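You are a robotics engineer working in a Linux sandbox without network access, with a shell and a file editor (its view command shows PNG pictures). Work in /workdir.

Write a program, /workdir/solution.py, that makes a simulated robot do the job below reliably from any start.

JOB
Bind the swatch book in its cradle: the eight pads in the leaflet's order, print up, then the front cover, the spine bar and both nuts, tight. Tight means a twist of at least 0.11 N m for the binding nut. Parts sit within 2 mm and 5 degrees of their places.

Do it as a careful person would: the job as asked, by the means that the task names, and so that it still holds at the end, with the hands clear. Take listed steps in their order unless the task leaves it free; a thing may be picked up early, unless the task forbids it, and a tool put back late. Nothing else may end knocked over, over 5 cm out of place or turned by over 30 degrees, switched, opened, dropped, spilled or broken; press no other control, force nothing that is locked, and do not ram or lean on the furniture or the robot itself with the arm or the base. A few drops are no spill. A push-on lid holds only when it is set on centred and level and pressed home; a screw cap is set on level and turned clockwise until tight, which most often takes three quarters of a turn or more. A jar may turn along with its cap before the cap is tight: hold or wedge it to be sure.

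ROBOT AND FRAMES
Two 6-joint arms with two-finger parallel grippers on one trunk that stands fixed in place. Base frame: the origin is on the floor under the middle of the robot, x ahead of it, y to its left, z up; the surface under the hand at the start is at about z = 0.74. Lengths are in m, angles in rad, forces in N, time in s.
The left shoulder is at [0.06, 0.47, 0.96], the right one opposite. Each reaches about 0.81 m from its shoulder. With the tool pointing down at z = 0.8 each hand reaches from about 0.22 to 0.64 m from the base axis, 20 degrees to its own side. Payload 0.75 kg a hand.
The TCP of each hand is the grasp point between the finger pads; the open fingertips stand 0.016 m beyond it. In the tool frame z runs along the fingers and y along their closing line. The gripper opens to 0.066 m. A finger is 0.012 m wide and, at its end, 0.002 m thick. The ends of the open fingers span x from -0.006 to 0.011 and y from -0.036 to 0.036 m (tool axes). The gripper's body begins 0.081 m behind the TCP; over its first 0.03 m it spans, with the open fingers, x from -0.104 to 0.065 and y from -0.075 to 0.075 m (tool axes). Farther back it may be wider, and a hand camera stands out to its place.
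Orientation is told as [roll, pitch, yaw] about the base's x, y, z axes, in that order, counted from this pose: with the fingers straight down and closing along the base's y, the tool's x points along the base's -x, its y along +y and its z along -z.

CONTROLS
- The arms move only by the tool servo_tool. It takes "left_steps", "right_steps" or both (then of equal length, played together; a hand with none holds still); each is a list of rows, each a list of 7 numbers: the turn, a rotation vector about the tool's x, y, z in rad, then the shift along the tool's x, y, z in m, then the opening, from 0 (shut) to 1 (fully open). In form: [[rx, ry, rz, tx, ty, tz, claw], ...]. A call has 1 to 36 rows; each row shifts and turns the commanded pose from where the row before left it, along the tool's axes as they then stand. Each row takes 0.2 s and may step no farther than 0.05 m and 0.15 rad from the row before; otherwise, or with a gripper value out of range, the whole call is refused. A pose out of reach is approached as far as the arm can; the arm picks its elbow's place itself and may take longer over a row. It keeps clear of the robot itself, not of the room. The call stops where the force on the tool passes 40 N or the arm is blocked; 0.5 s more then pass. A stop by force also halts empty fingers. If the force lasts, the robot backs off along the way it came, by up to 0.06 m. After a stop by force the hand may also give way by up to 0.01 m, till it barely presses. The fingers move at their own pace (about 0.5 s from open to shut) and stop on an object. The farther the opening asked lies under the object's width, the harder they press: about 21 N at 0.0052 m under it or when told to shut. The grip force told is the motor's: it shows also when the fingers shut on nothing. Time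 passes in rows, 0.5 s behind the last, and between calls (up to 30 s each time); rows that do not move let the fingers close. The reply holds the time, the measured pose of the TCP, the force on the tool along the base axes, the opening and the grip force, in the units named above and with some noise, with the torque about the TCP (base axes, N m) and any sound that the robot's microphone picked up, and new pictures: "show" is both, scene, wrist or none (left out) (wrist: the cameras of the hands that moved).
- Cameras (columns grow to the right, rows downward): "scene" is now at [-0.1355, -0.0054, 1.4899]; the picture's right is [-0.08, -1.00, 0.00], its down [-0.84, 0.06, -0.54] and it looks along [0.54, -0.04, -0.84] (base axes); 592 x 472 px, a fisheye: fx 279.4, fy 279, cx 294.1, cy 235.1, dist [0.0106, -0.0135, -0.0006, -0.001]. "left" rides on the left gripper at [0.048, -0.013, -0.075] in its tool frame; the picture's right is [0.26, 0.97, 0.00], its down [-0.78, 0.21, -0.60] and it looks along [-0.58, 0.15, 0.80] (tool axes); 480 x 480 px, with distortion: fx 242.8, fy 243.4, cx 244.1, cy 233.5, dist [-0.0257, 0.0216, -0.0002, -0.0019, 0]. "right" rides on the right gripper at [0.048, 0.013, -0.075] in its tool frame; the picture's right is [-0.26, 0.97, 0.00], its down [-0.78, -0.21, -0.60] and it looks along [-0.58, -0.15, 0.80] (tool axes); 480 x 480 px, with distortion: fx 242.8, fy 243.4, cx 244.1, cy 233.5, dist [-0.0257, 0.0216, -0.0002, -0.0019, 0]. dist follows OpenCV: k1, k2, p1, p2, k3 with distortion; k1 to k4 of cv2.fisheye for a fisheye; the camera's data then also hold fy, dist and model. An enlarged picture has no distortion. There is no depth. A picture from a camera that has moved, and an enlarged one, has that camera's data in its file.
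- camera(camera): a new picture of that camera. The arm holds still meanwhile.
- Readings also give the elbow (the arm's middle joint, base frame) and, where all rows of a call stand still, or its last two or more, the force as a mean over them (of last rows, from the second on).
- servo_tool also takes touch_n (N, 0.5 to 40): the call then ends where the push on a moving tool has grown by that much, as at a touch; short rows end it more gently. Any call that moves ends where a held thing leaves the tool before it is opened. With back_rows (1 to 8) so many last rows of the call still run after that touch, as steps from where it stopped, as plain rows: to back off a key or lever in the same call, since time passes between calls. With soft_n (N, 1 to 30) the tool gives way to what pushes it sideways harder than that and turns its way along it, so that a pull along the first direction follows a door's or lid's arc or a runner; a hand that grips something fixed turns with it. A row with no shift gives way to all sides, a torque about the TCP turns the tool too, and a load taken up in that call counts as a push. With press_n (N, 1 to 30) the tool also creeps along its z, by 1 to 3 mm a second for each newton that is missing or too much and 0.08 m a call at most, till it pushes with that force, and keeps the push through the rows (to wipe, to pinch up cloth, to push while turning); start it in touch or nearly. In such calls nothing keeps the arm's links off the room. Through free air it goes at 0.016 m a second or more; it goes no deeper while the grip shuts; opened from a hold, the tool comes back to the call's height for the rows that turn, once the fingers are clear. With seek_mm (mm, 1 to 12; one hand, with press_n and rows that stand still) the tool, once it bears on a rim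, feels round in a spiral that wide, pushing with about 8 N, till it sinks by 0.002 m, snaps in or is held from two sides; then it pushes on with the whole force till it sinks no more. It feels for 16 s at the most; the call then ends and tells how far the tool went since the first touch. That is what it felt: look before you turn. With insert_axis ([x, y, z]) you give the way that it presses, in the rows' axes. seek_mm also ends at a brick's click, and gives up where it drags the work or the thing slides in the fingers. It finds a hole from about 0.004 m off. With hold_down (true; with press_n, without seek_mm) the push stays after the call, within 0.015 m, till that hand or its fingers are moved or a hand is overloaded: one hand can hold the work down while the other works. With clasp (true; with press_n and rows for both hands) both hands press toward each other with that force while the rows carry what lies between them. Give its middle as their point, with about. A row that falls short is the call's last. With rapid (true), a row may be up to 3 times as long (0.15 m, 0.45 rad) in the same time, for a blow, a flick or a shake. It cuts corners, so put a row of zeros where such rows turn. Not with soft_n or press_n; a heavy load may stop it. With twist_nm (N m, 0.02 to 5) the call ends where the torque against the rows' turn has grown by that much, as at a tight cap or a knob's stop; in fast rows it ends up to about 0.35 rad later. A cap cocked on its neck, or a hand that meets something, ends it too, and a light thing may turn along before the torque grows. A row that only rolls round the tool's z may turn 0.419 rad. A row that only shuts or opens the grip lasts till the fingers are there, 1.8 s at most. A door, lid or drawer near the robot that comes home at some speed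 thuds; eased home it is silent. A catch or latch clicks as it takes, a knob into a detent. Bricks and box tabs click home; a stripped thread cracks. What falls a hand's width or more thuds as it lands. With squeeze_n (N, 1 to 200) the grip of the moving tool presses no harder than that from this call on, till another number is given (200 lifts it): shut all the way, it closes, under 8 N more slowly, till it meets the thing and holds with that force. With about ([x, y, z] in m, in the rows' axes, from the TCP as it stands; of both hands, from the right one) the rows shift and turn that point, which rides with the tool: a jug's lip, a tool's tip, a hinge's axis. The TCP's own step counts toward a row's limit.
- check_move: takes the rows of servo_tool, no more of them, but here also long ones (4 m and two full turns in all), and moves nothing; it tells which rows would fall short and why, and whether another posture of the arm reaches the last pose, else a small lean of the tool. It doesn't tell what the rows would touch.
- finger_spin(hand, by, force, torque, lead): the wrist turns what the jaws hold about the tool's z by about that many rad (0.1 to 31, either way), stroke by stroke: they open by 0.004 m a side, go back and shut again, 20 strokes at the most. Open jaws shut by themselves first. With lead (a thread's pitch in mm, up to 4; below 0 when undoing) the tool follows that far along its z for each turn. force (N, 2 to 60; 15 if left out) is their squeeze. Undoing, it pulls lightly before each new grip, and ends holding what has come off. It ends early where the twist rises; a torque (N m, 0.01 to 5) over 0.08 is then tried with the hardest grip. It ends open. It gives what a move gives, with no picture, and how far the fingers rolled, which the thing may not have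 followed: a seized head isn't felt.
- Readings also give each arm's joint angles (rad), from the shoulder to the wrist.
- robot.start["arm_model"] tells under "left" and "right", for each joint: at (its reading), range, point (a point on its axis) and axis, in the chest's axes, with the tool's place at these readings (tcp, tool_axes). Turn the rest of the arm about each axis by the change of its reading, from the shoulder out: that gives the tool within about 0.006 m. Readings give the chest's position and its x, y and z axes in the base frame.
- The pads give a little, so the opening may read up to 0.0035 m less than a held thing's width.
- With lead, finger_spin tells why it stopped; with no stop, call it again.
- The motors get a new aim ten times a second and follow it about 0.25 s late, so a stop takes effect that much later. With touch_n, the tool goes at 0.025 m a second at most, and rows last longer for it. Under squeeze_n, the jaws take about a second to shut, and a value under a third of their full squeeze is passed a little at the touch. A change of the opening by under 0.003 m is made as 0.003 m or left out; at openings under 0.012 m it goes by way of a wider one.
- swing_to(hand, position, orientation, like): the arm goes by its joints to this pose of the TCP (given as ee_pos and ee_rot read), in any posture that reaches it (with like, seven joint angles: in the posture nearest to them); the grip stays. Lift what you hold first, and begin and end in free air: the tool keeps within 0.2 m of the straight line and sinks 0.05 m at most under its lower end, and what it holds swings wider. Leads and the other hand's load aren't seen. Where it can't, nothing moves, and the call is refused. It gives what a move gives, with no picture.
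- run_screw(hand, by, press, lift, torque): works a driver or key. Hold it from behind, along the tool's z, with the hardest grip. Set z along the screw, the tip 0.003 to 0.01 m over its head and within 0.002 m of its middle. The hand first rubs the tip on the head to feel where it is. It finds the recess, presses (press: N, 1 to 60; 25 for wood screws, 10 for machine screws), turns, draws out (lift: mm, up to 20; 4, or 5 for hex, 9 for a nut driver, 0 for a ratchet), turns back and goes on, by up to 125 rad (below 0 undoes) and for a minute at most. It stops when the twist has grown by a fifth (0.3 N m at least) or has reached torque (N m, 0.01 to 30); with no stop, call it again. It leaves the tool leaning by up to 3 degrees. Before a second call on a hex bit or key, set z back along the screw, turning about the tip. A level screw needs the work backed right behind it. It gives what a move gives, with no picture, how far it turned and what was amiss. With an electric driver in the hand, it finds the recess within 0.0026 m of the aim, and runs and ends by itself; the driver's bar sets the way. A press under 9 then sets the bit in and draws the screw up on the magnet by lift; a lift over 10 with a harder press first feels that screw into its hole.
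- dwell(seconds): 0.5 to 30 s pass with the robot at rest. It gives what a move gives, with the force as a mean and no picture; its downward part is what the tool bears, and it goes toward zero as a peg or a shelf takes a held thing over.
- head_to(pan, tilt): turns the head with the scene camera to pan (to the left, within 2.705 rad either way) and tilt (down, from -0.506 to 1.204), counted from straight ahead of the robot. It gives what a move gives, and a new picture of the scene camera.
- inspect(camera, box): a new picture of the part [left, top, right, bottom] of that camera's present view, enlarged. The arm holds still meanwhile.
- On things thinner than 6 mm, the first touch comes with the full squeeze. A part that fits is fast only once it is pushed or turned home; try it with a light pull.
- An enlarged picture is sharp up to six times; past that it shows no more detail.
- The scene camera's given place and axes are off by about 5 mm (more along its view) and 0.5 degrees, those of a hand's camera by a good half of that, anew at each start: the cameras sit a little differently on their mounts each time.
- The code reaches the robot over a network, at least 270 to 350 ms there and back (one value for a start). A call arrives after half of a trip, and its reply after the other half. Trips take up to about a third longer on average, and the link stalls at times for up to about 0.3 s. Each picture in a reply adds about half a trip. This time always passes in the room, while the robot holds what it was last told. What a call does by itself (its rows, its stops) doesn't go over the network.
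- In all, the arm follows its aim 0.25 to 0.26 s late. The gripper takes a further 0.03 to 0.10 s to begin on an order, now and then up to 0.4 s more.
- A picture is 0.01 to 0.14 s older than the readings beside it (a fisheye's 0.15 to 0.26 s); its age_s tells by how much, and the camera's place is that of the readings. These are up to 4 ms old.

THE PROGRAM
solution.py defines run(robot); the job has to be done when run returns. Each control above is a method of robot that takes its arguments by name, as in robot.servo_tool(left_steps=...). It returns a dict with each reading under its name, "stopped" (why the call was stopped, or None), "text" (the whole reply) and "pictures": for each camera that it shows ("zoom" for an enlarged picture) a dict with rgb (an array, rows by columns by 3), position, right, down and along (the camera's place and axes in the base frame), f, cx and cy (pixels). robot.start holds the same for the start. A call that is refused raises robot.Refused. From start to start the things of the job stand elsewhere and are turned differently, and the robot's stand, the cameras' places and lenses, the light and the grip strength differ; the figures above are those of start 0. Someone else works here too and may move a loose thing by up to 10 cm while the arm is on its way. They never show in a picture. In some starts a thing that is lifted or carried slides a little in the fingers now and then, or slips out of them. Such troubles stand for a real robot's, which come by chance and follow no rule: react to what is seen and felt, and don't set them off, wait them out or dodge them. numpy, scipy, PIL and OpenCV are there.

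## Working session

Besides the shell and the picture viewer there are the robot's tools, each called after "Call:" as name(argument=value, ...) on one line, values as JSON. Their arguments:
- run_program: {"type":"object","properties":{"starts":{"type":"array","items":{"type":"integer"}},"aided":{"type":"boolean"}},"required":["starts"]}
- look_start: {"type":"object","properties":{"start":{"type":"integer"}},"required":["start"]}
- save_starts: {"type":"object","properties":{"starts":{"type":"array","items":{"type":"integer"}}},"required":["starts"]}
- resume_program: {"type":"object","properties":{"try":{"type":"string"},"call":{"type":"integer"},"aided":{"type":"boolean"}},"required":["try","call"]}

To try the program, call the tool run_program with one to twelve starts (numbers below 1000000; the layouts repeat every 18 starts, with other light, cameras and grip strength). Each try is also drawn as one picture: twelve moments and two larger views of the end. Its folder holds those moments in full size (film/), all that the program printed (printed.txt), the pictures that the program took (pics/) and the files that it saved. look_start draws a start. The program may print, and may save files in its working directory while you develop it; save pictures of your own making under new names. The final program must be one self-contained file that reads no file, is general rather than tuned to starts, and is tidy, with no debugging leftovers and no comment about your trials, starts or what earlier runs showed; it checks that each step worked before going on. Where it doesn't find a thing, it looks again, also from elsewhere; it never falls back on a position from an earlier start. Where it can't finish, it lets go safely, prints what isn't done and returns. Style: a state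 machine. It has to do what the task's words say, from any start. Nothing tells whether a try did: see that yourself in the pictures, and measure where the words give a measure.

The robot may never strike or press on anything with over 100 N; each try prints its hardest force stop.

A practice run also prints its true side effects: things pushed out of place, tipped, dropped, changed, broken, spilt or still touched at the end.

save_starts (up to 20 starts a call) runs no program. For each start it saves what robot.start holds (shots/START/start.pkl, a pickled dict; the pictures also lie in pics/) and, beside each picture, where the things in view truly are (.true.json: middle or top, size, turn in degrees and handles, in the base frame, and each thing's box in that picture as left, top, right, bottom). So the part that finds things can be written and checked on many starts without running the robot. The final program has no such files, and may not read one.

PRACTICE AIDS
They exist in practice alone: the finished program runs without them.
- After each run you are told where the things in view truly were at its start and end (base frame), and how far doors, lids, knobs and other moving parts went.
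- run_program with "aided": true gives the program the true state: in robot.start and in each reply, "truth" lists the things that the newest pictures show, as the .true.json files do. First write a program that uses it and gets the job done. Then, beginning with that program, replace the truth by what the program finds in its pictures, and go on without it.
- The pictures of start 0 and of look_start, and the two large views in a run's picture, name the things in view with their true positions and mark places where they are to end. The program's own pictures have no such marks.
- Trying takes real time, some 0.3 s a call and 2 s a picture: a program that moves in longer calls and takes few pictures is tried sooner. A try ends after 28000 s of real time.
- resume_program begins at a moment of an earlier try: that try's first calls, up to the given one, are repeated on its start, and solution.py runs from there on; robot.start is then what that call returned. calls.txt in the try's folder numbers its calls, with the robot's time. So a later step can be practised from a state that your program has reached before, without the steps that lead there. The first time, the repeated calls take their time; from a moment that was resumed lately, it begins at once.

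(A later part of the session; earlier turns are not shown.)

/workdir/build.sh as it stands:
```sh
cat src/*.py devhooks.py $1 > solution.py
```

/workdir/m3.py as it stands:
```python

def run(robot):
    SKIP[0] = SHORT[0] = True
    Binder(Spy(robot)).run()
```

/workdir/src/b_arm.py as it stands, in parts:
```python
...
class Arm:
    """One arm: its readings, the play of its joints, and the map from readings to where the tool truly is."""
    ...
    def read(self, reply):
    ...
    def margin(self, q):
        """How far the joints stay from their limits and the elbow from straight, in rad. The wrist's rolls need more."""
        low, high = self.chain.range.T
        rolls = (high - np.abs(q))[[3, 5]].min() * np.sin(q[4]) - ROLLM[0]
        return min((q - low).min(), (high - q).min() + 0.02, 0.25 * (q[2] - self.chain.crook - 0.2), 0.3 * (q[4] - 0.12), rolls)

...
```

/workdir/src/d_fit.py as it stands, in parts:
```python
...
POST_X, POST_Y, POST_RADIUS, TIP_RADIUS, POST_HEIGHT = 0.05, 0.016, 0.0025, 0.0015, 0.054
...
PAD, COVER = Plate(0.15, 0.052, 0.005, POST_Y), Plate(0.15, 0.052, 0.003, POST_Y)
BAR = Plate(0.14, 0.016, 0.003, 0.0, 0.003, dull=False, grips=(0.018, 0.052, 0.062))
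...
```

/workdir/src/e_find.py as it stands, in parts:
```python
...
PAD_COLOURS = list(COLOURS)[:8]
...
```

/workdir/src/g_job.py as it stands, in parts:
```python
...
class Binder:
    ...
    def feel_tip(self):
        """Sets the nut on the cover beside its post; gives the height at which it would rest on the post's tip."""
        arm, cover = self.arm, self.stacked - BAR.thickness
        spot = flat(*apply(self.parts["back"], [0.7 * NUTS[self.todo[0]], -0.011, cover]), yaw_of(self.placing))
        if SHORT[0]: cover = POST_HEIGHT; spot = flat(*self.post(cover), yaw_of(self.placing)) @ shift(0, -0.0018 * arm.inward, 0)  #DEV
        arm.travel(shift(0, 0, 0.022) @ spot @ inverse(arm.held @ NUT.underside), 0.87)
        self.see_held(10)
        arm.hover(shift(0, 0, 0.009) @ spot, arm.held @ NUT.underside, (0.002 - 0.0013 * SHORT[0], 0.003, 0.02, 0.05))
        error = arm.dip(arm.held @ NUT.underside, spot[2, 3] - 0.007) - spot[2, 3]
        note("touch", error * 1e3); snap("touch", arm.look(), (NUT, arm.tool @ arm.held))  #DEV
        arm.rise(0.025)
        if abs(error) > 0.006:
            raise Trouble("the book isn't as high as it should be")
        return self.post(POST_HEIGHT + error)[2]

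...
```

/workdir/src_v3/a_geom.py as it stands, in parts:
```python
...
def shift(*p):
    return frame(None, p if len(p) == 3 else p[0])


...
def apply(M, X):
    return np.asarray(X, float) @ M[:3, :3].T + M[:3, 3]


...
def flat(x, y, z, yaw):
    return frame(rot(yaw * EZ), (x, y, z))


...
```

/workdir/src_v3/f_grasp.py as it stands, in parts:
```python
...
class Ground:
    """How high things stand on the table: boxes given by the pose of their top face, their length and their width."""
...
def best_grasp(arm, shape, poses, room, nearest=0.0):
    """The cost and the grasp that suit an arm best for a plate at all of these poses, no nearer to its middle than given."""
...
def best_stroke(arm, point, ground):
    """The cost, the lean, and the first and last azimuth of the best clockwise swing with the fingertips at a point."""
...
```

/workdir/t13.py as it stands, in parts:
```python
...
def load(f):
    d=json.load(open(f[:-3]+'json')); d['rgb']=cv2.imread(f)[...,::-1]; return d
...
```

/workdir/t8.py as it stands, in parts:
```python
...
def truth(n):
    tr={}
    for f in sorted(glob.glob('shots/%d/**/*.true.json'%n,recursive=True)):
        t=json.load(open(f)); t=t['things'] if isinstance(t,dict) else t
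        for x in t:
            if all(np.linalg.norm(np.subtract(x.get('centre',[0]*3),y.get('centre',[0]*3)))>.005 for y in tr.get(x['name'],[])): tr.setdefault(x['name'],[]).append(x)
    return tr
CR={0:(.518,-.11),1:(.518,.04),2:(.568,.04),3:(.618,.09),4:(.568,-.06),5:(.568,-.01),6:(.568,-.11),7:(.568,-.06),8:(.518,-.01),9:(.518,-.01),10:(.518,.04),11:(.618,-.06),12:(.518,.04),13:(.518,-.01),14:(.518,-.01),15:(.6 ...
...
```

```bash
cd /workdir && sed -i 's/shift(0, -0.0018 \* arm.inward, 0)/shift(0, 0.0025 * arm.inward, 0)/' src/g_job.py && cat dev.py | head -20 && cat > t14.py <<'EOF'
exec(open('t8.py').read().split("if __name__")[0])
import sys
from multiprocessing import Pool
class R: start=pickle.load(open('shots/0/start.pkl','rb'))
def note(*a): pass
def record(a): pass
ROLLM=[0]
arms=[Arm(R,h) for h in('left','right')]
def one(n):
    tr=truth(n); back=flat(*CR[n],.765,-np.pi/2); out=[]
    for i,k in enumerate(PAD_COLOURS+['front cover','spine bar']):
        t=tr.get(k+' swatch pad',tr.get(k)); sh={8:COVER,9:BAR}.get(i,PAD)
        if not t: continue
        M=flat(*t[0]['centre'][:2],.758+sh.thickness,np.radians(t[0]['yaw'])); h=.005*i
        seats=[back@shift(0,POST_Y-sh.hole_y,z+sh.thickness) for z in (h+.003,.057)]
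        res=[]
        for ROLLM[0] in (-9, 0.02):
            plans=[]
            for a,o in (arms,arms[::-1]):
                c,_=best_grasp(a,sh,[M]+seats,.006); plans.append((c,a.hand[0]))
                if c>5:
                    f,s=best_grasp(a,sh,[M],.011,.05)[0],best_grasp(o,sh,seats,.006)[0]
                    plans.append((f+s+4+50*(f>9),a.hand[0]+o.hand[0]))
            res.append(min(plans))
        if abs(res[0][0]-res[1][0])>0.5 or res[1][0]>9: out.append('%d %-7s %5.1f %-2s -> %5.1f %s'%(n,k[:7],*res[0],*res[1]))
    for e in (1,-1):
        p=apply(back,[e*.05,.016,.0485])
        g=Ground(.765,[(back@shift(0,0,.045),.15,.052),(back@shift(-e*.05,.016,.06),.02,.02)]); res=[]
        for ROLLM[0] in (-9, 0.02):
            c,l,az,a=min(((*best_stroke(a,p,g),a.hand) for a in arms),key=lambda p:p[0]); res.append('%s %.1f lean %.0f %.0f..%.0f'%(a,c,*np.degrees([l,*az])))
        if res[0]!=res[1]: out.append('%d post %d %s -> %s'%(n,e,*res))
    return out
with Pool(6) as p:
    for o in p.map(one,range(18)): print('\n'.join(o))
EOF
nproc; time python3 t14.py | grep -v '^$'
```

```text
import glob,pickle,time,sys,json
exec(''.join(open(f).read() for f in sorted(glob.glob('/workdir/src/*.py'))))
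from mont import mont
np.set_printoptions(precision=2,suppress=True,linewidth=200)
def note(*a): pass
def keep(*a): pass
def snap(*a): pass
def mkview(d):
    v=View.__new__(View); v.__dict__.update(d); return v
RUNS=['runs/011_start9']+['runs/012_start%d'%s for s in (2,6,11,16,5)]
def draw(view,items,scale=1):
    im=cv2.resize(view.rgb[...,::-1].copy(),None,fx=scale,fy=scale,interpolation=cv2.INTER_CUBIC)
    for shape,M in items:
        P,_,_,k=shape.edges(inverse(M)[:3,3]); X=apply(M,P)
        for p,kk,z in zip(view.pixels(X),k,X[:,2]):
            if z>0.02 and np.abs(p).max()<2000: cv2.circle(im,tuple(int(v) for v in np.round(((p+.5)*scale-.5)*8)),6,[(0,255,0),(255,128,0),(0,0,255),(255,0,255)][kk],-1,cv2.LINE_AA,3)
    return im
2
0 post -1 right 1.2 lean 33 94..46 -> right 1.8 lean 33 96..48
1 post 1 right 4.8 lean 40 88..48 -> right 5.6 lean 40 90..50
1 post -1 left 0.0 lean 33 -44..-92 -> left 0.2 lean 33 -48..-96
2 red      13.3 rl ->  13.3 rl
2 post 1 right 11.4 lean 46 76..44 -> right 12.6 lean 46 78..46
2 post -1 left 2.9 lean 40 -40..-88 -> left 3.8 lean 40 -42..-82
3 purple   14.6 rl ->  14.6 rl
3 blue     10.0 l  ->  10.0 l
3 green    10.0 l  ->  10.0 l
3 yellow   10.0 l  ->  10.0 l
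3 orange   10.0 l  ->  10.0 l
3 red       inf l  ->   inf l
3 pink     10.0 l  ->  10.0 l
3 white    13.3 l  ->  13.3 l
3 front c  10.3 l  ->  10.3 l
3 spine b  10.5 l  ->  10.5 l
3 post 1 left 17.4 lean 50 -8..-34 -> left 18.4 lean 50 -2..-34
3 post -1 left 5.2 lean 40 -34..-74 -> left 6.1 lean 40 -36..-76
4 green     inf l  ->   inf l
4 post -1 right 11.7 lean 46 38..6 -> right 12.8 lean 46 78..46
5 green     9.5 l  ->   9.5 l
5 red       9.0 r  ->   9.0 r
5 post 1 right 5.8 lean 40 82..42 -> right 6.9 lean 40 84..44
6 post 1 right 0.0 lean 33 84..36 -> right 0.2 lean 33 86..38
6 post -1 right 5.8 lean 40 82..42 -> right 6.9 lean 40 84..44
7 green    30.0 l  ->  30.0 l
7 post -1 right 11.7 lean 46 38..6 -> right 12.8 lean 46 78..46
8 post 1 right 1.2 lean 33 94..46 -> right 1.8 lean 33 96..48
8 post -1 left 1.8 lean 40 10..-38 -> left 2.3 lean 40 -48..-96
9 post 1 right 1.2 lean 33 94..46 -> right 1.8 lean 33 96..48
9 post -1 left 1.8 lean 40 10..-38 -> left 2.3 lean 40 -48..-96
10 post 1 right 4.8 lean 40 88..48 -> right 5.6 lean 40 90..50
10 post -1 left 0.0 lean 33 -44..-92 -> left 0.2 lean 33 -48..-96
11 purple   14.2 r  ->  14.2 r
11 blue     17.8 lr ->  17.8 lr
11 green     inf l  ->   inf l
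11 yellow   14.1 r  ->  14.1 r
11 orange   17.5 lr ->  17.5 lr
11 red       inf l  ->   inf l
11 pink     23.3 lr ->  23.3 lr
11 white    14.0 r  ->  14.0 r
11 front c  18.2 r  ->  18.2 r
11 spine b  18.5 r  ->  18.5 r
11 post 1 right 8.0 lean 46 76..36 -> right 8.5 lean 46 78..38
11 post -1 right 23.8 lean 54 66..40 -> right 23.9 lean 54 36..10
12 post 1 right 4.8 lean 40 88..48 -> right 5.6 lean 40 90..50
12 post -1 left 0.0 lean 33 -44..-92 -> left 0.2 lean 33 -48..-96
13 post 1 right 1.2 lean 33 94..46 -> right 1.8 lean 33 96..48
13 post -1 left 1.8 lean 40 10..-38 -> left 2.3 lean 40 -48..-96
14 post 1 right 1.2 lean 33 94..46 -> right 1.8 lean 33 96..48
14 post -1 left 1.8 lean 40 10..-38 -> left 2.3 lean 40 -48..-96
15 purple   14.2 r  ->  14.2 r
15 blue     17.8 lr ->  17.8 lr
15 green     inf l  ->   inf l
15 yellow   14.1 r  ->  14.1 r
15 orange   17.5 lr ->  17.5 lr
15 red      15.2 r  ->  15.2 r
15 pink     21.7 lr ->  21.7 lr
15 white    14.0 r  ->  14.0 r
15 front c  15.2 r  ->  15.2 r
15 spine b  12.0 r  ->  12.0 r
15 post 1 right 8.0 lean 46 76..36 -> right 8.5 lean 46 78..38
15 post -1 right 23.8 lean 54 66..40 -> right 23.9 lean 54 36..10
16 red      10.7 rl ->  10.7 rl
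16 post 1 left 8.1 lean 46 4..-36 -> left 8.3 lean 46 6..-34
16 post -1 left 0.6 lean 33 -38..-86 -> left 0.9 lean 33 -40..-88
17 post 1 right 1.2 lean 33 94..46 -> right 1.8 lean 33 96..48
17 post -1 left 1.8 lean 40 10..-38 -> left 2.3 lean 40 -48..-96
real	0m49.547s
user	1m37.238s
sys	0m0.096s
```

```bash
cd /workdir && sed -i 's/ - ROLLM\[0\]/ - 0.02/' src/b_arm.py && sh build.sh m3.py && python3 -c "import solution"
```

```text
(no output)
```

Call:
run_program(starts=[36,37,39,42,47,51,52,44,40,45], aided=true)

```text
start 36: the program ran to its end; ended at 484 s after 219 calls; force stops 0; side effects: none; picture: runs/042_start36/film.png
truly, at the start (base frame, m): purple swatch pad middle [0.484, -0.3, 0.76], turned -98.0 degrees; blue swatch pad middle [0.4, 0.081, 0.76], turned -84.0 degrees; green swatch pad middle [0.566, 0.1, 0.76], turned -84.0 degrees; yellow swatch pad middle [0.317, -0.278, 0.76], turned -98.0 degrees; orange swatch pad middle [0.316, 0.071, 0.76], turned -84.0 degrees; red swatch pad middle [0.567, -0.312, 0.76], turned -98.0 degrees; pink swatch pad middle [0.483, 0.09, 0.76], turned -84.0 degrees; white swatch pad middle [0.401, -0.289, 0.76], turned -98.0 degrees; front cover middle [0.322, -0.103, 0.759], turned -90.0 degrees; spine bar middle [0.407, -0.103, 0.759], turned -90.0 degrees; binding nut middle [0.48, -0.482, 0.746], turned -128.0 degrees; binding nut middle [0.44, -0.435, 0.746], turned -95.0 degrees; cover rest middle [0.362, -0.103, 0.749], turned -90.0 degrees; pad rest middle [0.442, -0.295, 0.749], turned -98.0 degrees; pad rest middle [0.441, 0.085, 0.749], turned -84.0 degrees; back cover middle [0.518, -0.11, 0.791], turned -90.0 degrees
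truly, at the end (base frame, m): purple swatch pad middle [0.484, -0.3, 0.76], turned -98.0 degrees; blue swatch pad middle [0.4, 0.081, 0.76], turned -84.0 degrees; green swatch pad middle [0.566, 0.1, 0.76], turned -84.0 degrees; yellow swatch pad middle [0.317, -0.278, 0.76], turned -98.0 degrees; orange swatch pad middle [0.316, 0.071, 0.76], turned -84.0 degrees; red swatch pad middle [0.567, -0.312, 0.76], turned -98.0 degrees; pink swatch pad middle [0.483, 0.09, 0.76], turned -84.0 degrees; white swatch pad middle [0.401, -0.289, 0.76], turned -98.0 degrees; front cover middle [0.517, -0.11, 0.766], turned -90.0 degrees; spine bar middle [0.407, -0.103, 0.759], turned -90.0 degrees; binding nut middle [0.534, -0.06, 0.821], turned -132.0 degrees; binding nut middle [0.534, -0.16, 0.821], turned -87.0 degrees; yellow t-shirt middle [0.508, 0.558, 0.753], its own corners (two of the hem, then the upper outer ends) [[0.302, 0.692, 0.742], [0.441, 0.393, 0.744], [0.535, 0.433, 0.741], [0.646, 0.778, 0.742]], the middle of its top edge [0.636, 0.487, 0.742], 58% lying open; pad rest middle [0.442, -0.295, 0.749], turned -98.0 degrees; cover rest middle [0.362, -0.103, 0.749], turned -90.0 degrees; back cover middle [0.518, -0.11, 0.791], turned -90.0 degrees
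In pick: the first nut isn't where it was
The book is bound.

start 37: the program ran to its end; ended at 591 s after 287 calls; force stops 0; side effects: swatch back tipped; picture: runs/042_start37/film.png
truly, at the start (base frame, m): purple swatch pad middle [0.478, -0.189, 0.76], turned -93.0 degrees; blue swatch pad middle [0.421, 0.241, 0.76], turned -83.0 degrees; green swatch pad middle [0.587, 0.262, 0.76], turned -83.0 degrees; yellow swatch pad middle [0.31, -0.179, 0.76], turned -93.0 degrees; orange swatch pad middle [0.337, 0.23, 0.76], turned -83.0 degrees; red swatch pad middle [0.562, -0.193, 0.76], turned -93.0 degrees; pink swatch pad middle [0.504, 0.251, 0.76], turned -83.0 degrees; white swatch pad middle [0.394, -0.184, 0.76], turned -93.0 degrees; front cover middle [0.293, -0.008, 0.759], turned -90.0 degrees; spine bar middle [0.378, -0.008, 0.759], turned -90.0 degrees; binding nut middle [0.448, -0.327, 0.746], turned 112.0 degrees; binding nut middle [0.58, -0.341, 0.746], turned 101.0 degrees; cover rest middle [0.333, -0.008, 0.749], turned -90.0 degrees; pad rest middle [0.436, -0.186, 0.749], turned -93.0 degrees; back cover middle [0.518, 0.04, 0.791], turned -90.0 degrees; pad rest middle [0.462, 0.246, 0.749], turned -83.0 degrees
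truly, at the end (base frame, m): purple swatch pad middle [0.476, -0.183, 0.76], turned -89.0 degrees; blue swatch pad middle [0.421, 0.241, 0.76], turned -83.0 degrees; green swatch pad middle [0.587, 0.262, 0.76], turned -83.0 degrees; yellow swatch pad middle [0.31, -0.179, 0.76], turned -93.0 degrees; orange swatch pad middle [0.337, 0.23, 0.76], turned -83.0 degrees; red swatch pad middle [0.562, -0.193, 0.76], turned -93.0 degrees; pink swatch pad middle [0.504, 0.251, 0.76], turned -83.0 degrees; white swatch pad middle [0.398, -0.182, 0.76], turned -97.0 degrees; front cover middle [0.423, -0.25, 0.772], turned -97.0 degrees; spine bar middle [0.378, -0.008, 0.759], turned -90.0 degrees; binding nut middle [0.473, -0.306, 0.765], turned 76.0 degrees; binding nut middle [0.485, -0.207, 0.773], turned 82.0 degrees; back cover middle [0.446, -0.253, 0.778], turned -97.0 degrees; pad rest middle [0.462, 0.246, 0.749], turned -83.0 degrees; pad rest middle [0.436, -0.186, 0.749], turned -93.0 degrees; yellow t-shirt middle [0.508, 0.708, 0.753], its own corners (two of the hem, then the upper outer ends) [[0.302, 0.842, 0.742], [0.441, 0.543, 0.744], [0.535, 0.583, 0.741], [0.646, 0.928, 0.742]], the middle of its top edge [0.636, 0.637, 0.742], 58% lying open
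In set_nut: the nut doesn't go on the post
In recover: the right arm met something
In survey: not found: nut
In survey: not found: nut
In survey: not found: nut
In survey: not found: nut
Not done: second nut

start 39: the program ran to its end; ended at 564 s after 239 calls; force stops 0; side effects: none; picture: runs/042_start39/film.png
truly, at the start (base frame, m): purple swatch pad middle [0.573, -0.142, 0.76], turned -84.0 degrees; blue swatch pad middle [0.506, 0.298, 0.76], turned -67.0 degrees; green swatch pad middle [0.661, 0.363, 0.76], turned -67.0 degrees; yellow swatch pad middle [0.406, -0.161, 0.76], turned -84.0 degrees; orange swatch pad middle [0.429, 0.266, 0.76], turned -67.0 degrees; red swatch pad middle [0.656, -0.133, 0.76], turned -84.0 degrees; pink swatch pad middle [0.584, 0.33, 0.76], turned -67.0 degrees; white swatch pad middle [0.489, -0.151, 0.76], turned -84.0 degrees; front cover middle [0.42, 0.072, 0.759], turned -79.0 degrees; spine bar middle [0.504, 0.088, 0.759], turned -79.0 degrees; binding nut middle [0.534, -0.265, 0.746], turned 121.0 degrees; binding nut middle [0.654, -0.258, 0.746], turned -145.0 degrees; pad rest middle [0.531, -0.147, 0.749], turned -84.0 degrees; cover rest middle [0.46, 0.08, 0.749], turned -79.0 degrees; pad rest middle [0.545, 0.314, 0.749], turned -67.0 degrees; back cover middle [0.618, 0.09, 0.791], turned -90.0 degrees
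truly, at the end (base frame, m): purple swatch pad middle [0.573, -0.142, 0.76], turned -84.0 degrees; blue swatch pad middle [0.506, 0.298, 0.76], turned -67.0 degrees; green swatch pad middle [0.661, 0.363, 0.76], turned -67.0 degrees; yellow swatch pad middle [0.406, -0.161, 0.76], turned -84.0 degrees; orange swatch pad middle [0.429, 0.266, 0.76], turned -67.0 degrees; red swatch pad middle [0.656, -0.133, 0.76], turned -84.0 degrees; pink swatch pad middle [0.584, 0.33, 0.76], turned -67.0 degrees; white swatch pad middle [0.489, -0.151, 0.76], turned -84.0 degrees; front cover middle [0.621, 0.087, 0.773], turned -89.0 degrees; spine bar middle [0.504, 0.088, 0.759], turned -79.0 degrees; binding nut middle [0.638, 0.038, 0.828], turned 158.0 degrees; binding nut middle [0.637, 0.138, 0.828], turned -104.0 degrees; pad rest middle [0.545, 0.314, 0.749], turned -67.0 degrees; pad rest middle [0.531, -0.147, 0.749], turned -84.0 degrees; cover rest middle [0.46, 0.08, 0.749], turned -79.0 degrees
The book is bound.

start 42: the program ran to its end; ended at 539 s after 266 calls; force stops 0; side effects: none; picture: runs/042_start42/film.png
truly, at the start (base frame, m): purple swatch pad middle [0.558, -0.328, 0.76], turned -99.0 degrees; blue swatch pad middle [0.47, 0.118, 0.76], turned -62.0 degrees; green swatch pad middle [0.619, 0.196, 0.76], turned -62.0 degrees; yellow swatch pad middle [0.392, -0.301, 0.76], turned -99.0 degrees; orange swatch pad middle [0.396, 0.08, 0.76], turned -62.0 degrees; red swatch pad middle [0.641, -0.341, 0.76], turned -99.0 degrees; pink swatch pad middle [0.545, 0.157, 0.76], turned -62.0 degrees; white swatch pad middle [0.475, -0.315, 0.76], turned -99.0 degrees; front cover middle [0.363, -0.109, 0.759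], turned -78.0 degrees; spine bar middle [0.446, -0.091, 0.759], turned -78.0 degrees; binding nut middle [0.491, -0.444, 0.746], turned 60.0 degrees; binding nut middle [0.587, -0.451, 0.746], turned -156.0 degrees; cover rest middle [0.402, -0.1, 0.749], turned -78.0 degrees; pad rest middle [0.508, 0.138, 0.749], turned -62.0 degrees; pad rest middle [0.517, -0.321, 0.749], turned -99.0 degrees; back cover middle [0.568, -0.11, 0.791], turned -90.0 degrees
truly, at the end (base frame, m): purple swatch pad middle [0.558, -0.328, 0.76], turned -99.0 degrees; blue swatch pad middle [0.47, 0.118, 0.76], turned -62.0 degrees; green swatch pad middle [0.619, 0.196, 0.76], turned -62.0 degrees; yellow swatch pad middle [0.392, -0.301, 0.76], turned -99.0 degrees; orange swatch pad middle [0.396, 0.08, 0.76], turned -62.0 degrees; red swatch pad middle [0.641, -0.341, 0.76], turned -99.0 degrees; pink swatch pad middle [0.545, 0.157, 0.76], turned -62.0 degrees; white swatch pad middle [0.475, -0.315, 0.76], turned -99.0 degrees; front cover middle [0.568, -0.111, 0.766], turned -90.0 degrees; spine bar middle [0.446, -0.091, 0.759], turned -78.0 degrees; binding nut middle [0.585, -0.06, 0.821], turned 45.0 degrees; binding nut middle [0.585, -0.16, 0.821], turned -157.0 degrees; pad rest middle [0.517, -0.321, 0.749], turned -99.0 degrees; yellow t-shirt middle [0.558, 0.558, 0.753], its own corners (two of the hem, then the upper outer ends) [[0.352, 0.692, 0.742], [0.491, 0.393, 0.744], [0.585, 0.433, 0.741], [0.696, 0.778, 0.742]], the middle of its top edge [0.686, 0.487, 0.742], 58% lying open; cover rest middle [0.402, -0.1, 0.749], turned -78.0 degrees; pad rest middle [0.508, 0.138, 0.749], turned -62.0 degrees
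The book is bound.

start 47: the program ran to its end; ended at 546 s after 275 calls; force stops 0; side effects: none; picture: runs/042_start47/film.png
truly, at the start (base frame, m): purple swatch pad middle [0.594, -0.266, 0.76], turned -82.0 degrees; blue swatch pad middle [0.492, 0.187, 0.76], turned -114.0 degrees; green swatch pad middle [0.645, 0.118, 0.76], turned -114.0 degrees; yellow swatch pad middle [0.427, -0.288, 0.76], turned -82.0 degrees; orange swatch pad middle [0.415, 0.221, 0.76], turned -114.0 degrees; red swatch pad middle [0.677, -0.255, 0.76], turned -82.0 degrees; pink swatch pad middle [0.569, 0.153, 0.76], turned -114.0 degrees; white swatch pad middle [0.51, -0.277, 0.76], turned -82.0 degrees; front cover middle [0.437, -0.061, 0.759], turned -111.0 degrees; spine bar middle [0.517, -0.091, 0.759], turned -111.0 degrees; binding nut middle [0.565, -0.443, 0.746], turned 104.0 degrees; binding nut middle [0.673, -0.383, 0.746], turned -9.0 degrees; cover rest middle [0.475, -0.075, 0.749], turned -111.0 degrees; pad rest middle [0.53, 0.17, 0.749], turned -114.0 degrees; back cover middle [0.618, -0.06, 0.791], turned -90.0 degrees; pad rest middle [0.552, -0.272, 0.749], turned -82.0 degrees
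truly, at the end (base frame, m): purple swatch pad middle [0.594, -0.266, 0.76], turned -82.0 degrees; blue swatch pad middle [0.492, 0.187, 0.76], turned -114.0 degrees; green swatch pad middle [0.645, 0.118, 0.76], turned -114.0 degrees; yellow swatch pad middle [0.427, -0.288, 0.76], turned -82.0 degrees; orange swatch pad middle [0.415, 0.221, 0.76], turned -114.0 degrees; red swatch pad middle [0.677, -0.255, 0.76], turned -82.0 degrees; pink swatch pad middle [0.569, 0.153, 0.76], turned -114.0 degrees; white swatch pad middle [0.51, -0.277, 0.76], turned -82.0 degrees; front cover middle [0.618, -0.06, 0.766], turned -90.0 degrees; spine bar middle [0.517, -0.091, 0.759], turned -111.0 degrees; binding nut middle [0.664, -0.006, 0.746], turned 40.0 degrees; binding nut middle [0.634, -0.11, 0.821], turned -22.0 degrees; pad rest middle [0.552, -0.272, 0.749], turned -82.0 degrees; yellow t-shirt middle [0.608, 0.608, 0.753], its own corners (two of the hem, then the upper outer ends) [[0.402, 0.742, 0.742], [0.541, 0.443, 0.744], [0.635, 0.483, 0.741], [0.746, 0.828, 0.742]], the middle of its top edge [0.736, 0.537, 0.742], 58% lying open; pad rest middle [0.53, 0.17, 0.749], turned -114.0 degrees
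In thread: the right arm met something
The book is bound.

start 51: the program ran to its end; ended at 390 s after 183 calls; force stops 0; side effects: none; picture: runs/042_start51/film.png
truly, at the start (base frame, m): purple swatch pad middle [0.594, -0.283, 0.76], turned -99.0 degrees; blue swatch pad middle [0.499, 0.198, 0.76], turned -109.0 degrees; green swatch pad middle [0.658, 0.143, 0.76], turned -109.0 degrees; yellow swatch pad middle [0.428, -0.258, 0.76], turned -99.0 degrees; orange swatch pad middle [0.42, 0.225, 0.76], turned -109.0 degrees; red swatch pad middle [0.677, -0.296, 0.76], turned -99.0 degrees; pink swatch pad middle [0.579, 0.171, 0.76], turned -109.0 degrees; white swatch pad middle [0.511, -0.27, 0.76], turned -99.0 degrees; front cover middle [0.429, -0.084, 0.759], turned -88.0 degrees; spine bar middle [0.514, -0.081, 0.759], turned -88.0 degrees; binding nut middle [0.421, -0.416, 0.746], turned 88.0 degrees; binding nut middle [0.507, -0.435, 0.746], turned 63.0 degrees; cover rest middle [0.469, -0.082, 0.749], turned -88.0 degrees; pad rest middle [0.553, -0.277, 0.749], turned -99.0 degrees; pad rest middle [0.539, 0.184, 0.749], turned -109.0 degrees; back cover middle [0.618, -0.06, 0.791], turned -90.0 degrees
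truly, at the end (base frame, m): purple swatch pad middle [0.594, -0.283, 0.76], turned -99.0 degrees; blue swatch pad middle [0.499, 0.198, 0.76], turned -109.0 degrees; green swatch pad middle [0.658, 0.143, 0.76], turned -109.0 degrees; yellow swatch pad middle [0.428, -0.258, 0.76], turned -99.0 degrees; orange swatch pad middle [0.42, 0.225, 0.76], turned -109.0 degrees; red swatch pad middle [0.677, -0.296, 0.76], turned -99.0 degrees; pink swatch pad middle [0.579, 0.171, 0.76], turned -109.0 degrees; white swatch pad middle [0.511, -0.27, 0.76], turned -99.0 degrees; front cover middle [0.618, -0.06, 0.766], turned -90.0 degrees; spine bar middle [0.514, -0.081, 0.759], turned -88.0 degrees; binding nut middle [0.634, -0.11, 0.821], turned 63.0 degrees; pad rest middle [0.553, -0.277, 0.749], turned -99.0 degrees; yellow t-shirt middle [0.608, 0.608, 0.753], its own corners (two of the hem, then the upper outer ends) [[0.401, 0.742, 0.742], [0.541, 0.443, 0.744], [0.635, 0.483, 0.741], [0.746, 0.828, 0.742]], the middle of its top edge [0.736, 0.537, 0.742], 58% lying open; pad rest middle [0.539, 0.184, 0.749], turned -109.0 degrees
In pick: the second nut isn't where it was
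The book is bound.

start 52: the program ran to its end; ended at 643 s after 295 calls; force stops 0; side effects: none; picture: runs/042_start52/film.png
truly, at the start (base frame, m): purple swatch pad middle [0.554, -0.133, 0.76], turned -93.0 degrees; blue swatch pad middle [0.448, 0.33, 0.76], turned -85.0 degrees; green swatch pad middle [0.615, 0.345, 0.76], turned -85.0 degrees; yellow swatch pad middle [0.386, -0.125, 0.76], turned -93.0 degrees; orange swatch pad middle [0.364, 0.323, 0.76], turned -85.0 degrees; red swatch pad middle [0.637, -0.137, 0.76], turned -93.0 degrees; pink swatch pad middle [0.532, 0.337, 0.76], turned -85.0 degrees; white swatch pad middle [0.47, -0.129, 0.76], turned -93.0 degrees; front cover middle [0.397, 0.055, 0.759], turned -57.0 degrees; spine bar middle [0.468, 0.101, 0.759], turned -57.0 degrees; binding nut middle [0.446, -0.282, 0.746], turned -138.0 degrees; binding nut middle [0.644, -0.261, 0.746], turned 53.0 degrees; cover rest middle [0.43, 0.077, 0.749], turned -57.0 degrees; pad rest middle [0.49, 0.334, 0.749], turned -85.0 degrees; back cover middle [0.568, 0.09, 0.791], turned -90.0 degrees; pad rest middle [0.512, -0.131, 0.749], turned -93.0 degrees
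truly, at the end (base frame, m): purple swatch pad middle [0.554, -0.133, 0.76], turned -93.0 degrees; blue swatch pad middle [0.448, 0.33, 0.76], turned -85.0 degrees; green swatch pad middle [0.615, 0.345, 0.76], turned -85.0 degrees; yellow swatch pad middle [0.386, -0.125, 0.76], turned -93.0 degrees; orange swatch pad middle [0.364, 0.323, 0.76], turned -85.0 degrees; red swatch pad middle [0.637, -0.137, 0.76], turned -93.0 degrees; pink swatch pad middle [0.532, 0.337, 0.76], turned -85.0 degrees; white swatch pad middle [0.469, -0.144, 0.76], turned -99.0 degrees; front cover middle [0.637, -0.253, 0.744], turned 10.0 degrees; spine bar middle [0.468, 0.101, 0.759], turned -57.0 degrees; binding nut middle [0.586, -0.246, 0.799], turned -12.0 degrees; binding nut middle [0.684, -0.228, 0.799], turned 41.0 degrees; pad rest middle [0.49, 0.334, 0.749], turned -85.0 degrees; back cover middle [0.638, -0.253, 0.769], turned 10.0 degrees; pad rest middle [0.512, -0.131, 0.749], turned -93.0 degrees; yellow t-shirt middle [0.558, 0.758, 0.753], its own corners (two of the hem, then the upper outer ends) [[0.351, 0.892, 0.742], [0.491, 0.593, 0.744], [0.585, 0.633, 0.741], [0.696, 0.978, 0.742]], the middle of its top edge [0.686, 0.687, 0.742], 58% lying open
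In set_nut: the nut doesn't go on the post
In pick: the second nut isn't where it was
In pick: the second nut isn't where it was
In pick: the second nut isn't where it was
In pick: the second nut isn't where it was
In pick: the second nut isn't in the fingers
Not done: second nut

start 44: the program ran to its end; ended at 424 s after 197 calls; force stops 0; side effects: none; picture: runs/042_start44/film.png
truly, at the start (base frame, m): purple swatch pad middle [0.509, -0.257, 0.76], turned -99.0 degrees; blue swatch pad middle [0.398, 0.227, 0.76], turned -113.0 degrees; green swatch pad middle [0.552, 0.161, 0.76], turned -113.0 degrees; yellow swatch pad middle [0.343, -0.231, 0.76], turned -99.0 degrees; orange swatch pad middle [0.321, 0.26, 0.76], turned -113.0 degrees; red swatch pad middle [0.592, -0.27, 0.76], turned -99.0 degrees; pink swatch pad middle [0.475, 0.194, 0.76], turned -113.0 degrees; white swatch pad middle [0.426, -0.244, 0.76], turned -99.0 degrees; front cover middle [0.321, -0.045, 0.759], turned -92.0 degrees; spine bar middle [0.406, -0.048, 0.759], turned -92.0 degrees; binding nut middle [0.431, -0.389, 0.746], turned -83.0 degrees; binding nut middle [0.51, -0.371, 0.746], turned 97.0 degrees; cover rest middle [0.361, -0.046, 0.749], turned -92.0 degrees; back cover middle [0.518, -0.01, 0.791], turned -90.0 degrees; pad rest middle [0.436, 0.211, 0.749], turned -113.0 degrees; pad rest middle [0.467, -0.25, 0.749], turned -99.0 degrees
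truly, at the end (base frame, m): purple swatch pad middle [0.509, -0.257, 0.76], turned -99.0 degrees; blue swatch pad middle [0.398, 0.227, 0.76], turned -113.0 degrees; green swatch pad middle [0.552, 0.161, 0.76], turned -113.0 degrees; yellow swatch pad middle [0.343, -0.231, 0.76], turned -99.0 degrees; orange swatch pad middle [0.321, 0.26, 0.76], turned -113.0 degrees; red swatch pad middle [0.592, -0.27, 0.76], turned -99.0 degrees; pink swatch pad middle [0.475, 0.194, 0.76], turned -113.0 degrees; white swatch pad middle [0.426, -0.244, 0.76], turned -99.0 degrees; front cover middle [0.518, -0.009, 0.77], turned -90.0 degrees; spine bar middle [0.406, -0.048, 0.759], turned -92.0 degrees; binding nut middle [0.534, -0.062, 0.822], turned -86.0 degrees; binding nut middle [0.585, -0.021, 0.746], turned -113.0 degrees; pad rest middle [0.467, -0.25, 0.749], turned -99.0 degrees; pad rest middle [0.436, 0.211, 0.749], turned -113.0 degrees; yellow t-shirt middle [0.508, 0.658, 0.753], its own corners (two of the hem, then the upper outer ends) [[0.302, 0.792, 0.742], [0.441, 0.493, 0.744], [0.535, 0.533, 0.741], [0.646, 0.878, 0.742]], the middle of its top edge [0.636, 0.587, 0.742], 58% lying open
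The book is bound.

start 40: the program ran to its end; ended at 493 s after 225 calls; force stops 0; side effects: none; picture: runs/042_start40/film.png
truly, at the start (base frame, m): purple swatch pad middle [0.547, -0.301, 0.76], turned -90.0 degrees; blue swatch pad middle [0.48, 0.133, 0.76], turned -93.0 degrees; green swatch pad middle [0.648, 0.124, 0.76], turned -93.0 degrees; yellow swatch pad middle [0.379, -0.302, 0.76], turned -90.0 degrees; orange swatch pad middle [0.397, 0.137, 0.76], turned -93.0 degrees; red swatch pad middle [0.631, -0.3, 0.76], turned -90.0 degrees; pink swatch pad middle [0.564, 0.129, 0.76], turned -93.0 degrees; white swatch pad middle [0.463, -0.301, 0.76], turned -90.0 degrees; front cover middle [0.362, -0.114, 0.759], turned -80.0 degrees; spine bar middle [0.446, -0.099, 0.759], turned -80.0 degrees; binding nut middle [0.405, -0.412, 0.746], turned 97.0 degrees; binding nut middle [0.548, -0.412, 0.746], turned 74.0 degrees; cover rest middle [0.401, -0.107, 0.749], turned -80.0 degrees; pad rest middle [0.505, -0.301, 0.749], turned -90.0 degrees; back cover middle [0.568, -0.06, 0.791], turned -90.0 degrees; pad rest middle [0.522, 0.131, 0.749], turned -93.0 degrees
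truly, at the end (base frame, m): 
In set_nut: the right arm met something
In survey: not found: nut
In survey: not found: nut
In survey: not found: nut
In survey: not found: nut
In survey: not found: nut
In survey: not found: nut
Not done: second nut

start 45: the program ran to its end; ended at 447 s after 205 calls; force stops 0; side effects: none; picture: runs/042_start45/film.png
truly, at the start (base frame, m): purple swatch pad middle [0.49, -0.215, 0.76], turned -98.0 degrees; blue swatch pad middle [0.416, 0.187, 0.76], turned -89.0 degrees; green swatch pad middle [0.584, 0.191, 0.76], turned -89.0 degrees; yellow swatch pad middle [0.324, -0.19, 0.76], turned -98.0 degrees; orange swatch pad middle [0.332, 0.185, 0.76], turned -89.0 degrees; red swatch pad middle [0.573, -0.227, 0.76], turned -98.0 degrees; pink swatch pad middle [0.5, 0.189, 0.76], turned -89.0 degrees; white swatch pad middle [0.407, -0.203, 0.76], turned -98.0 degrees; front cover middle [0.314, 0.007, 0.759], turned -105.0 degrees; spine bar middle [0.397, -0.015, 0.759], turned -105.0 degrees; binding nut middle [0.387, -0.334, 0.746], turned 117.0 degrees; cover rest middle [0.353, -0.003, 0.749], turned -105.0 degrees; pad rest middle [0.449, -0.209, 0.749], turned -98.0 degrees; pad rest middle [0.458, 0.188, 0.749], turned -89.0 degrees; back cover middle [0.518, -0.01, 0.791], turned -90.0 degrees; leaflet middle [0.747, 0.016, 0.873], turned -90.0 degrees
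truly, at the end (base frame, m): purple swatch pad middle [0.49, -0.215, 0.76], turned -98.0 degrees; blue swatch pad middle [0.416, 0.187, 0.76], turned -89.0 degrees; green swatch pad middle [0.584, 0.191, 0.76], turned -89.0 degrees; yellow swatch pad middle [0.324, -0.19, 0.76], turned -98.0 degrees; orange swatch pad middle [0.332, 0.185, 0.76], turned -89.0 degrees; red swatch pad middle [0.573, -0.227, 0.76], turned -98.0 degrees; pink swatch pad middle [0.5, 0.189, 0.76], turned -89.0 degrees; white swatch pad middle [0.407, -0.203, 0.76], turned -98.0 degrees; front cover middle [0.518, -0.01, 0.766], turned -90.0 degrees; spine bar middle [0.397, -0.015, 0.759], turned -105.0 degrees; binding nut middle [0.534, 0.039, 0.821], turned 103.0 degrees; binding nut middle [0.534, -0.061, 0.821], turned 93.0 degrees; yellow t-shirt middle [0.508, 0.658, 0.753], its own corners (two of the hem, then the upper outer ends) [[0.302, 0.792, 0.742], [0.441, 0.493, 0.744], [0.535, 0.533, 0.741], [0.646, 0.878, 0.742]], the middle of its top edge [0.636, 0.587, 0.742], 58% lying open; pad rest middle [0.449, -0.209, 0.749], turned -98.0 degrees; pad rest middle [0.458, 0.188, 0.749], turned -89.0 degrees
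The book is bound.
```

```bash
cd /workdir; ls; wc -l src/*.py; cat build.sh; cat m0.py m2.py m3.py; ls runs/ | tail -20
```

```text
an10.py
an11.py
an12.py
an13.py
an14.py
an15.py
an16.py
an17.py
an18.py
an19.py
an2.py
an3.py
an4.py
an5.py
an6.py
an7.py
an8.py
an9.py
build.sh
crop.py
dev.py
devhooks.py
e1.py
e10.py
e11.py
e12.py
e13.py
e14.py
e15.py
e16.py
e17.py
e18.py
e19.py
e2.py
e20.py
e21.py
e3.py
e4.py
e5.py
e6.py
e7.py
e8.py
e9.py
ed.py
kin0.py
lib0.py
m0.py
m1.py
m2.py
m3.py
mont.py
pics
plot.py
res.sh
runs
shots
solution.py
src
src_v1
src_v2
src_v3
start0
t1.py
t10.py
t11.py
t12.py
t13.py
t14.py
t2.py
t3.py
t4.py
t5.py
t6.py
t7.py
t8.py
t9.py
tmp
vis0.py
  153 src/a_geom.py
  306 src/b_arm.py
   64 src/c_view.py
  223 src/d_fit.py
  278 src/e_find.py
  154 src/f_grasp.py
  575 src/g_job.py
 1753 total
cat src/*.py devhooks.py $1 > solution.py

def run(robot):
    Binder(Spy(robot)).run()

def run(robot):
    SKIP[0] = True
    Binder(Spy(robot)).run()

def run(robot):
    SKIP[0] = SHORT[0] = True
    Binder(Spy(robot)).run()
040_start39
040_start40
040_start41
040_start42
040_start44
040_start45
040_start47
040_start51
040_start52
041_start0
042_start36
042_start37
042_start39
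042_start40
042_start42
042_start44
042_start45
042_start47
042_start51
042_start52
```

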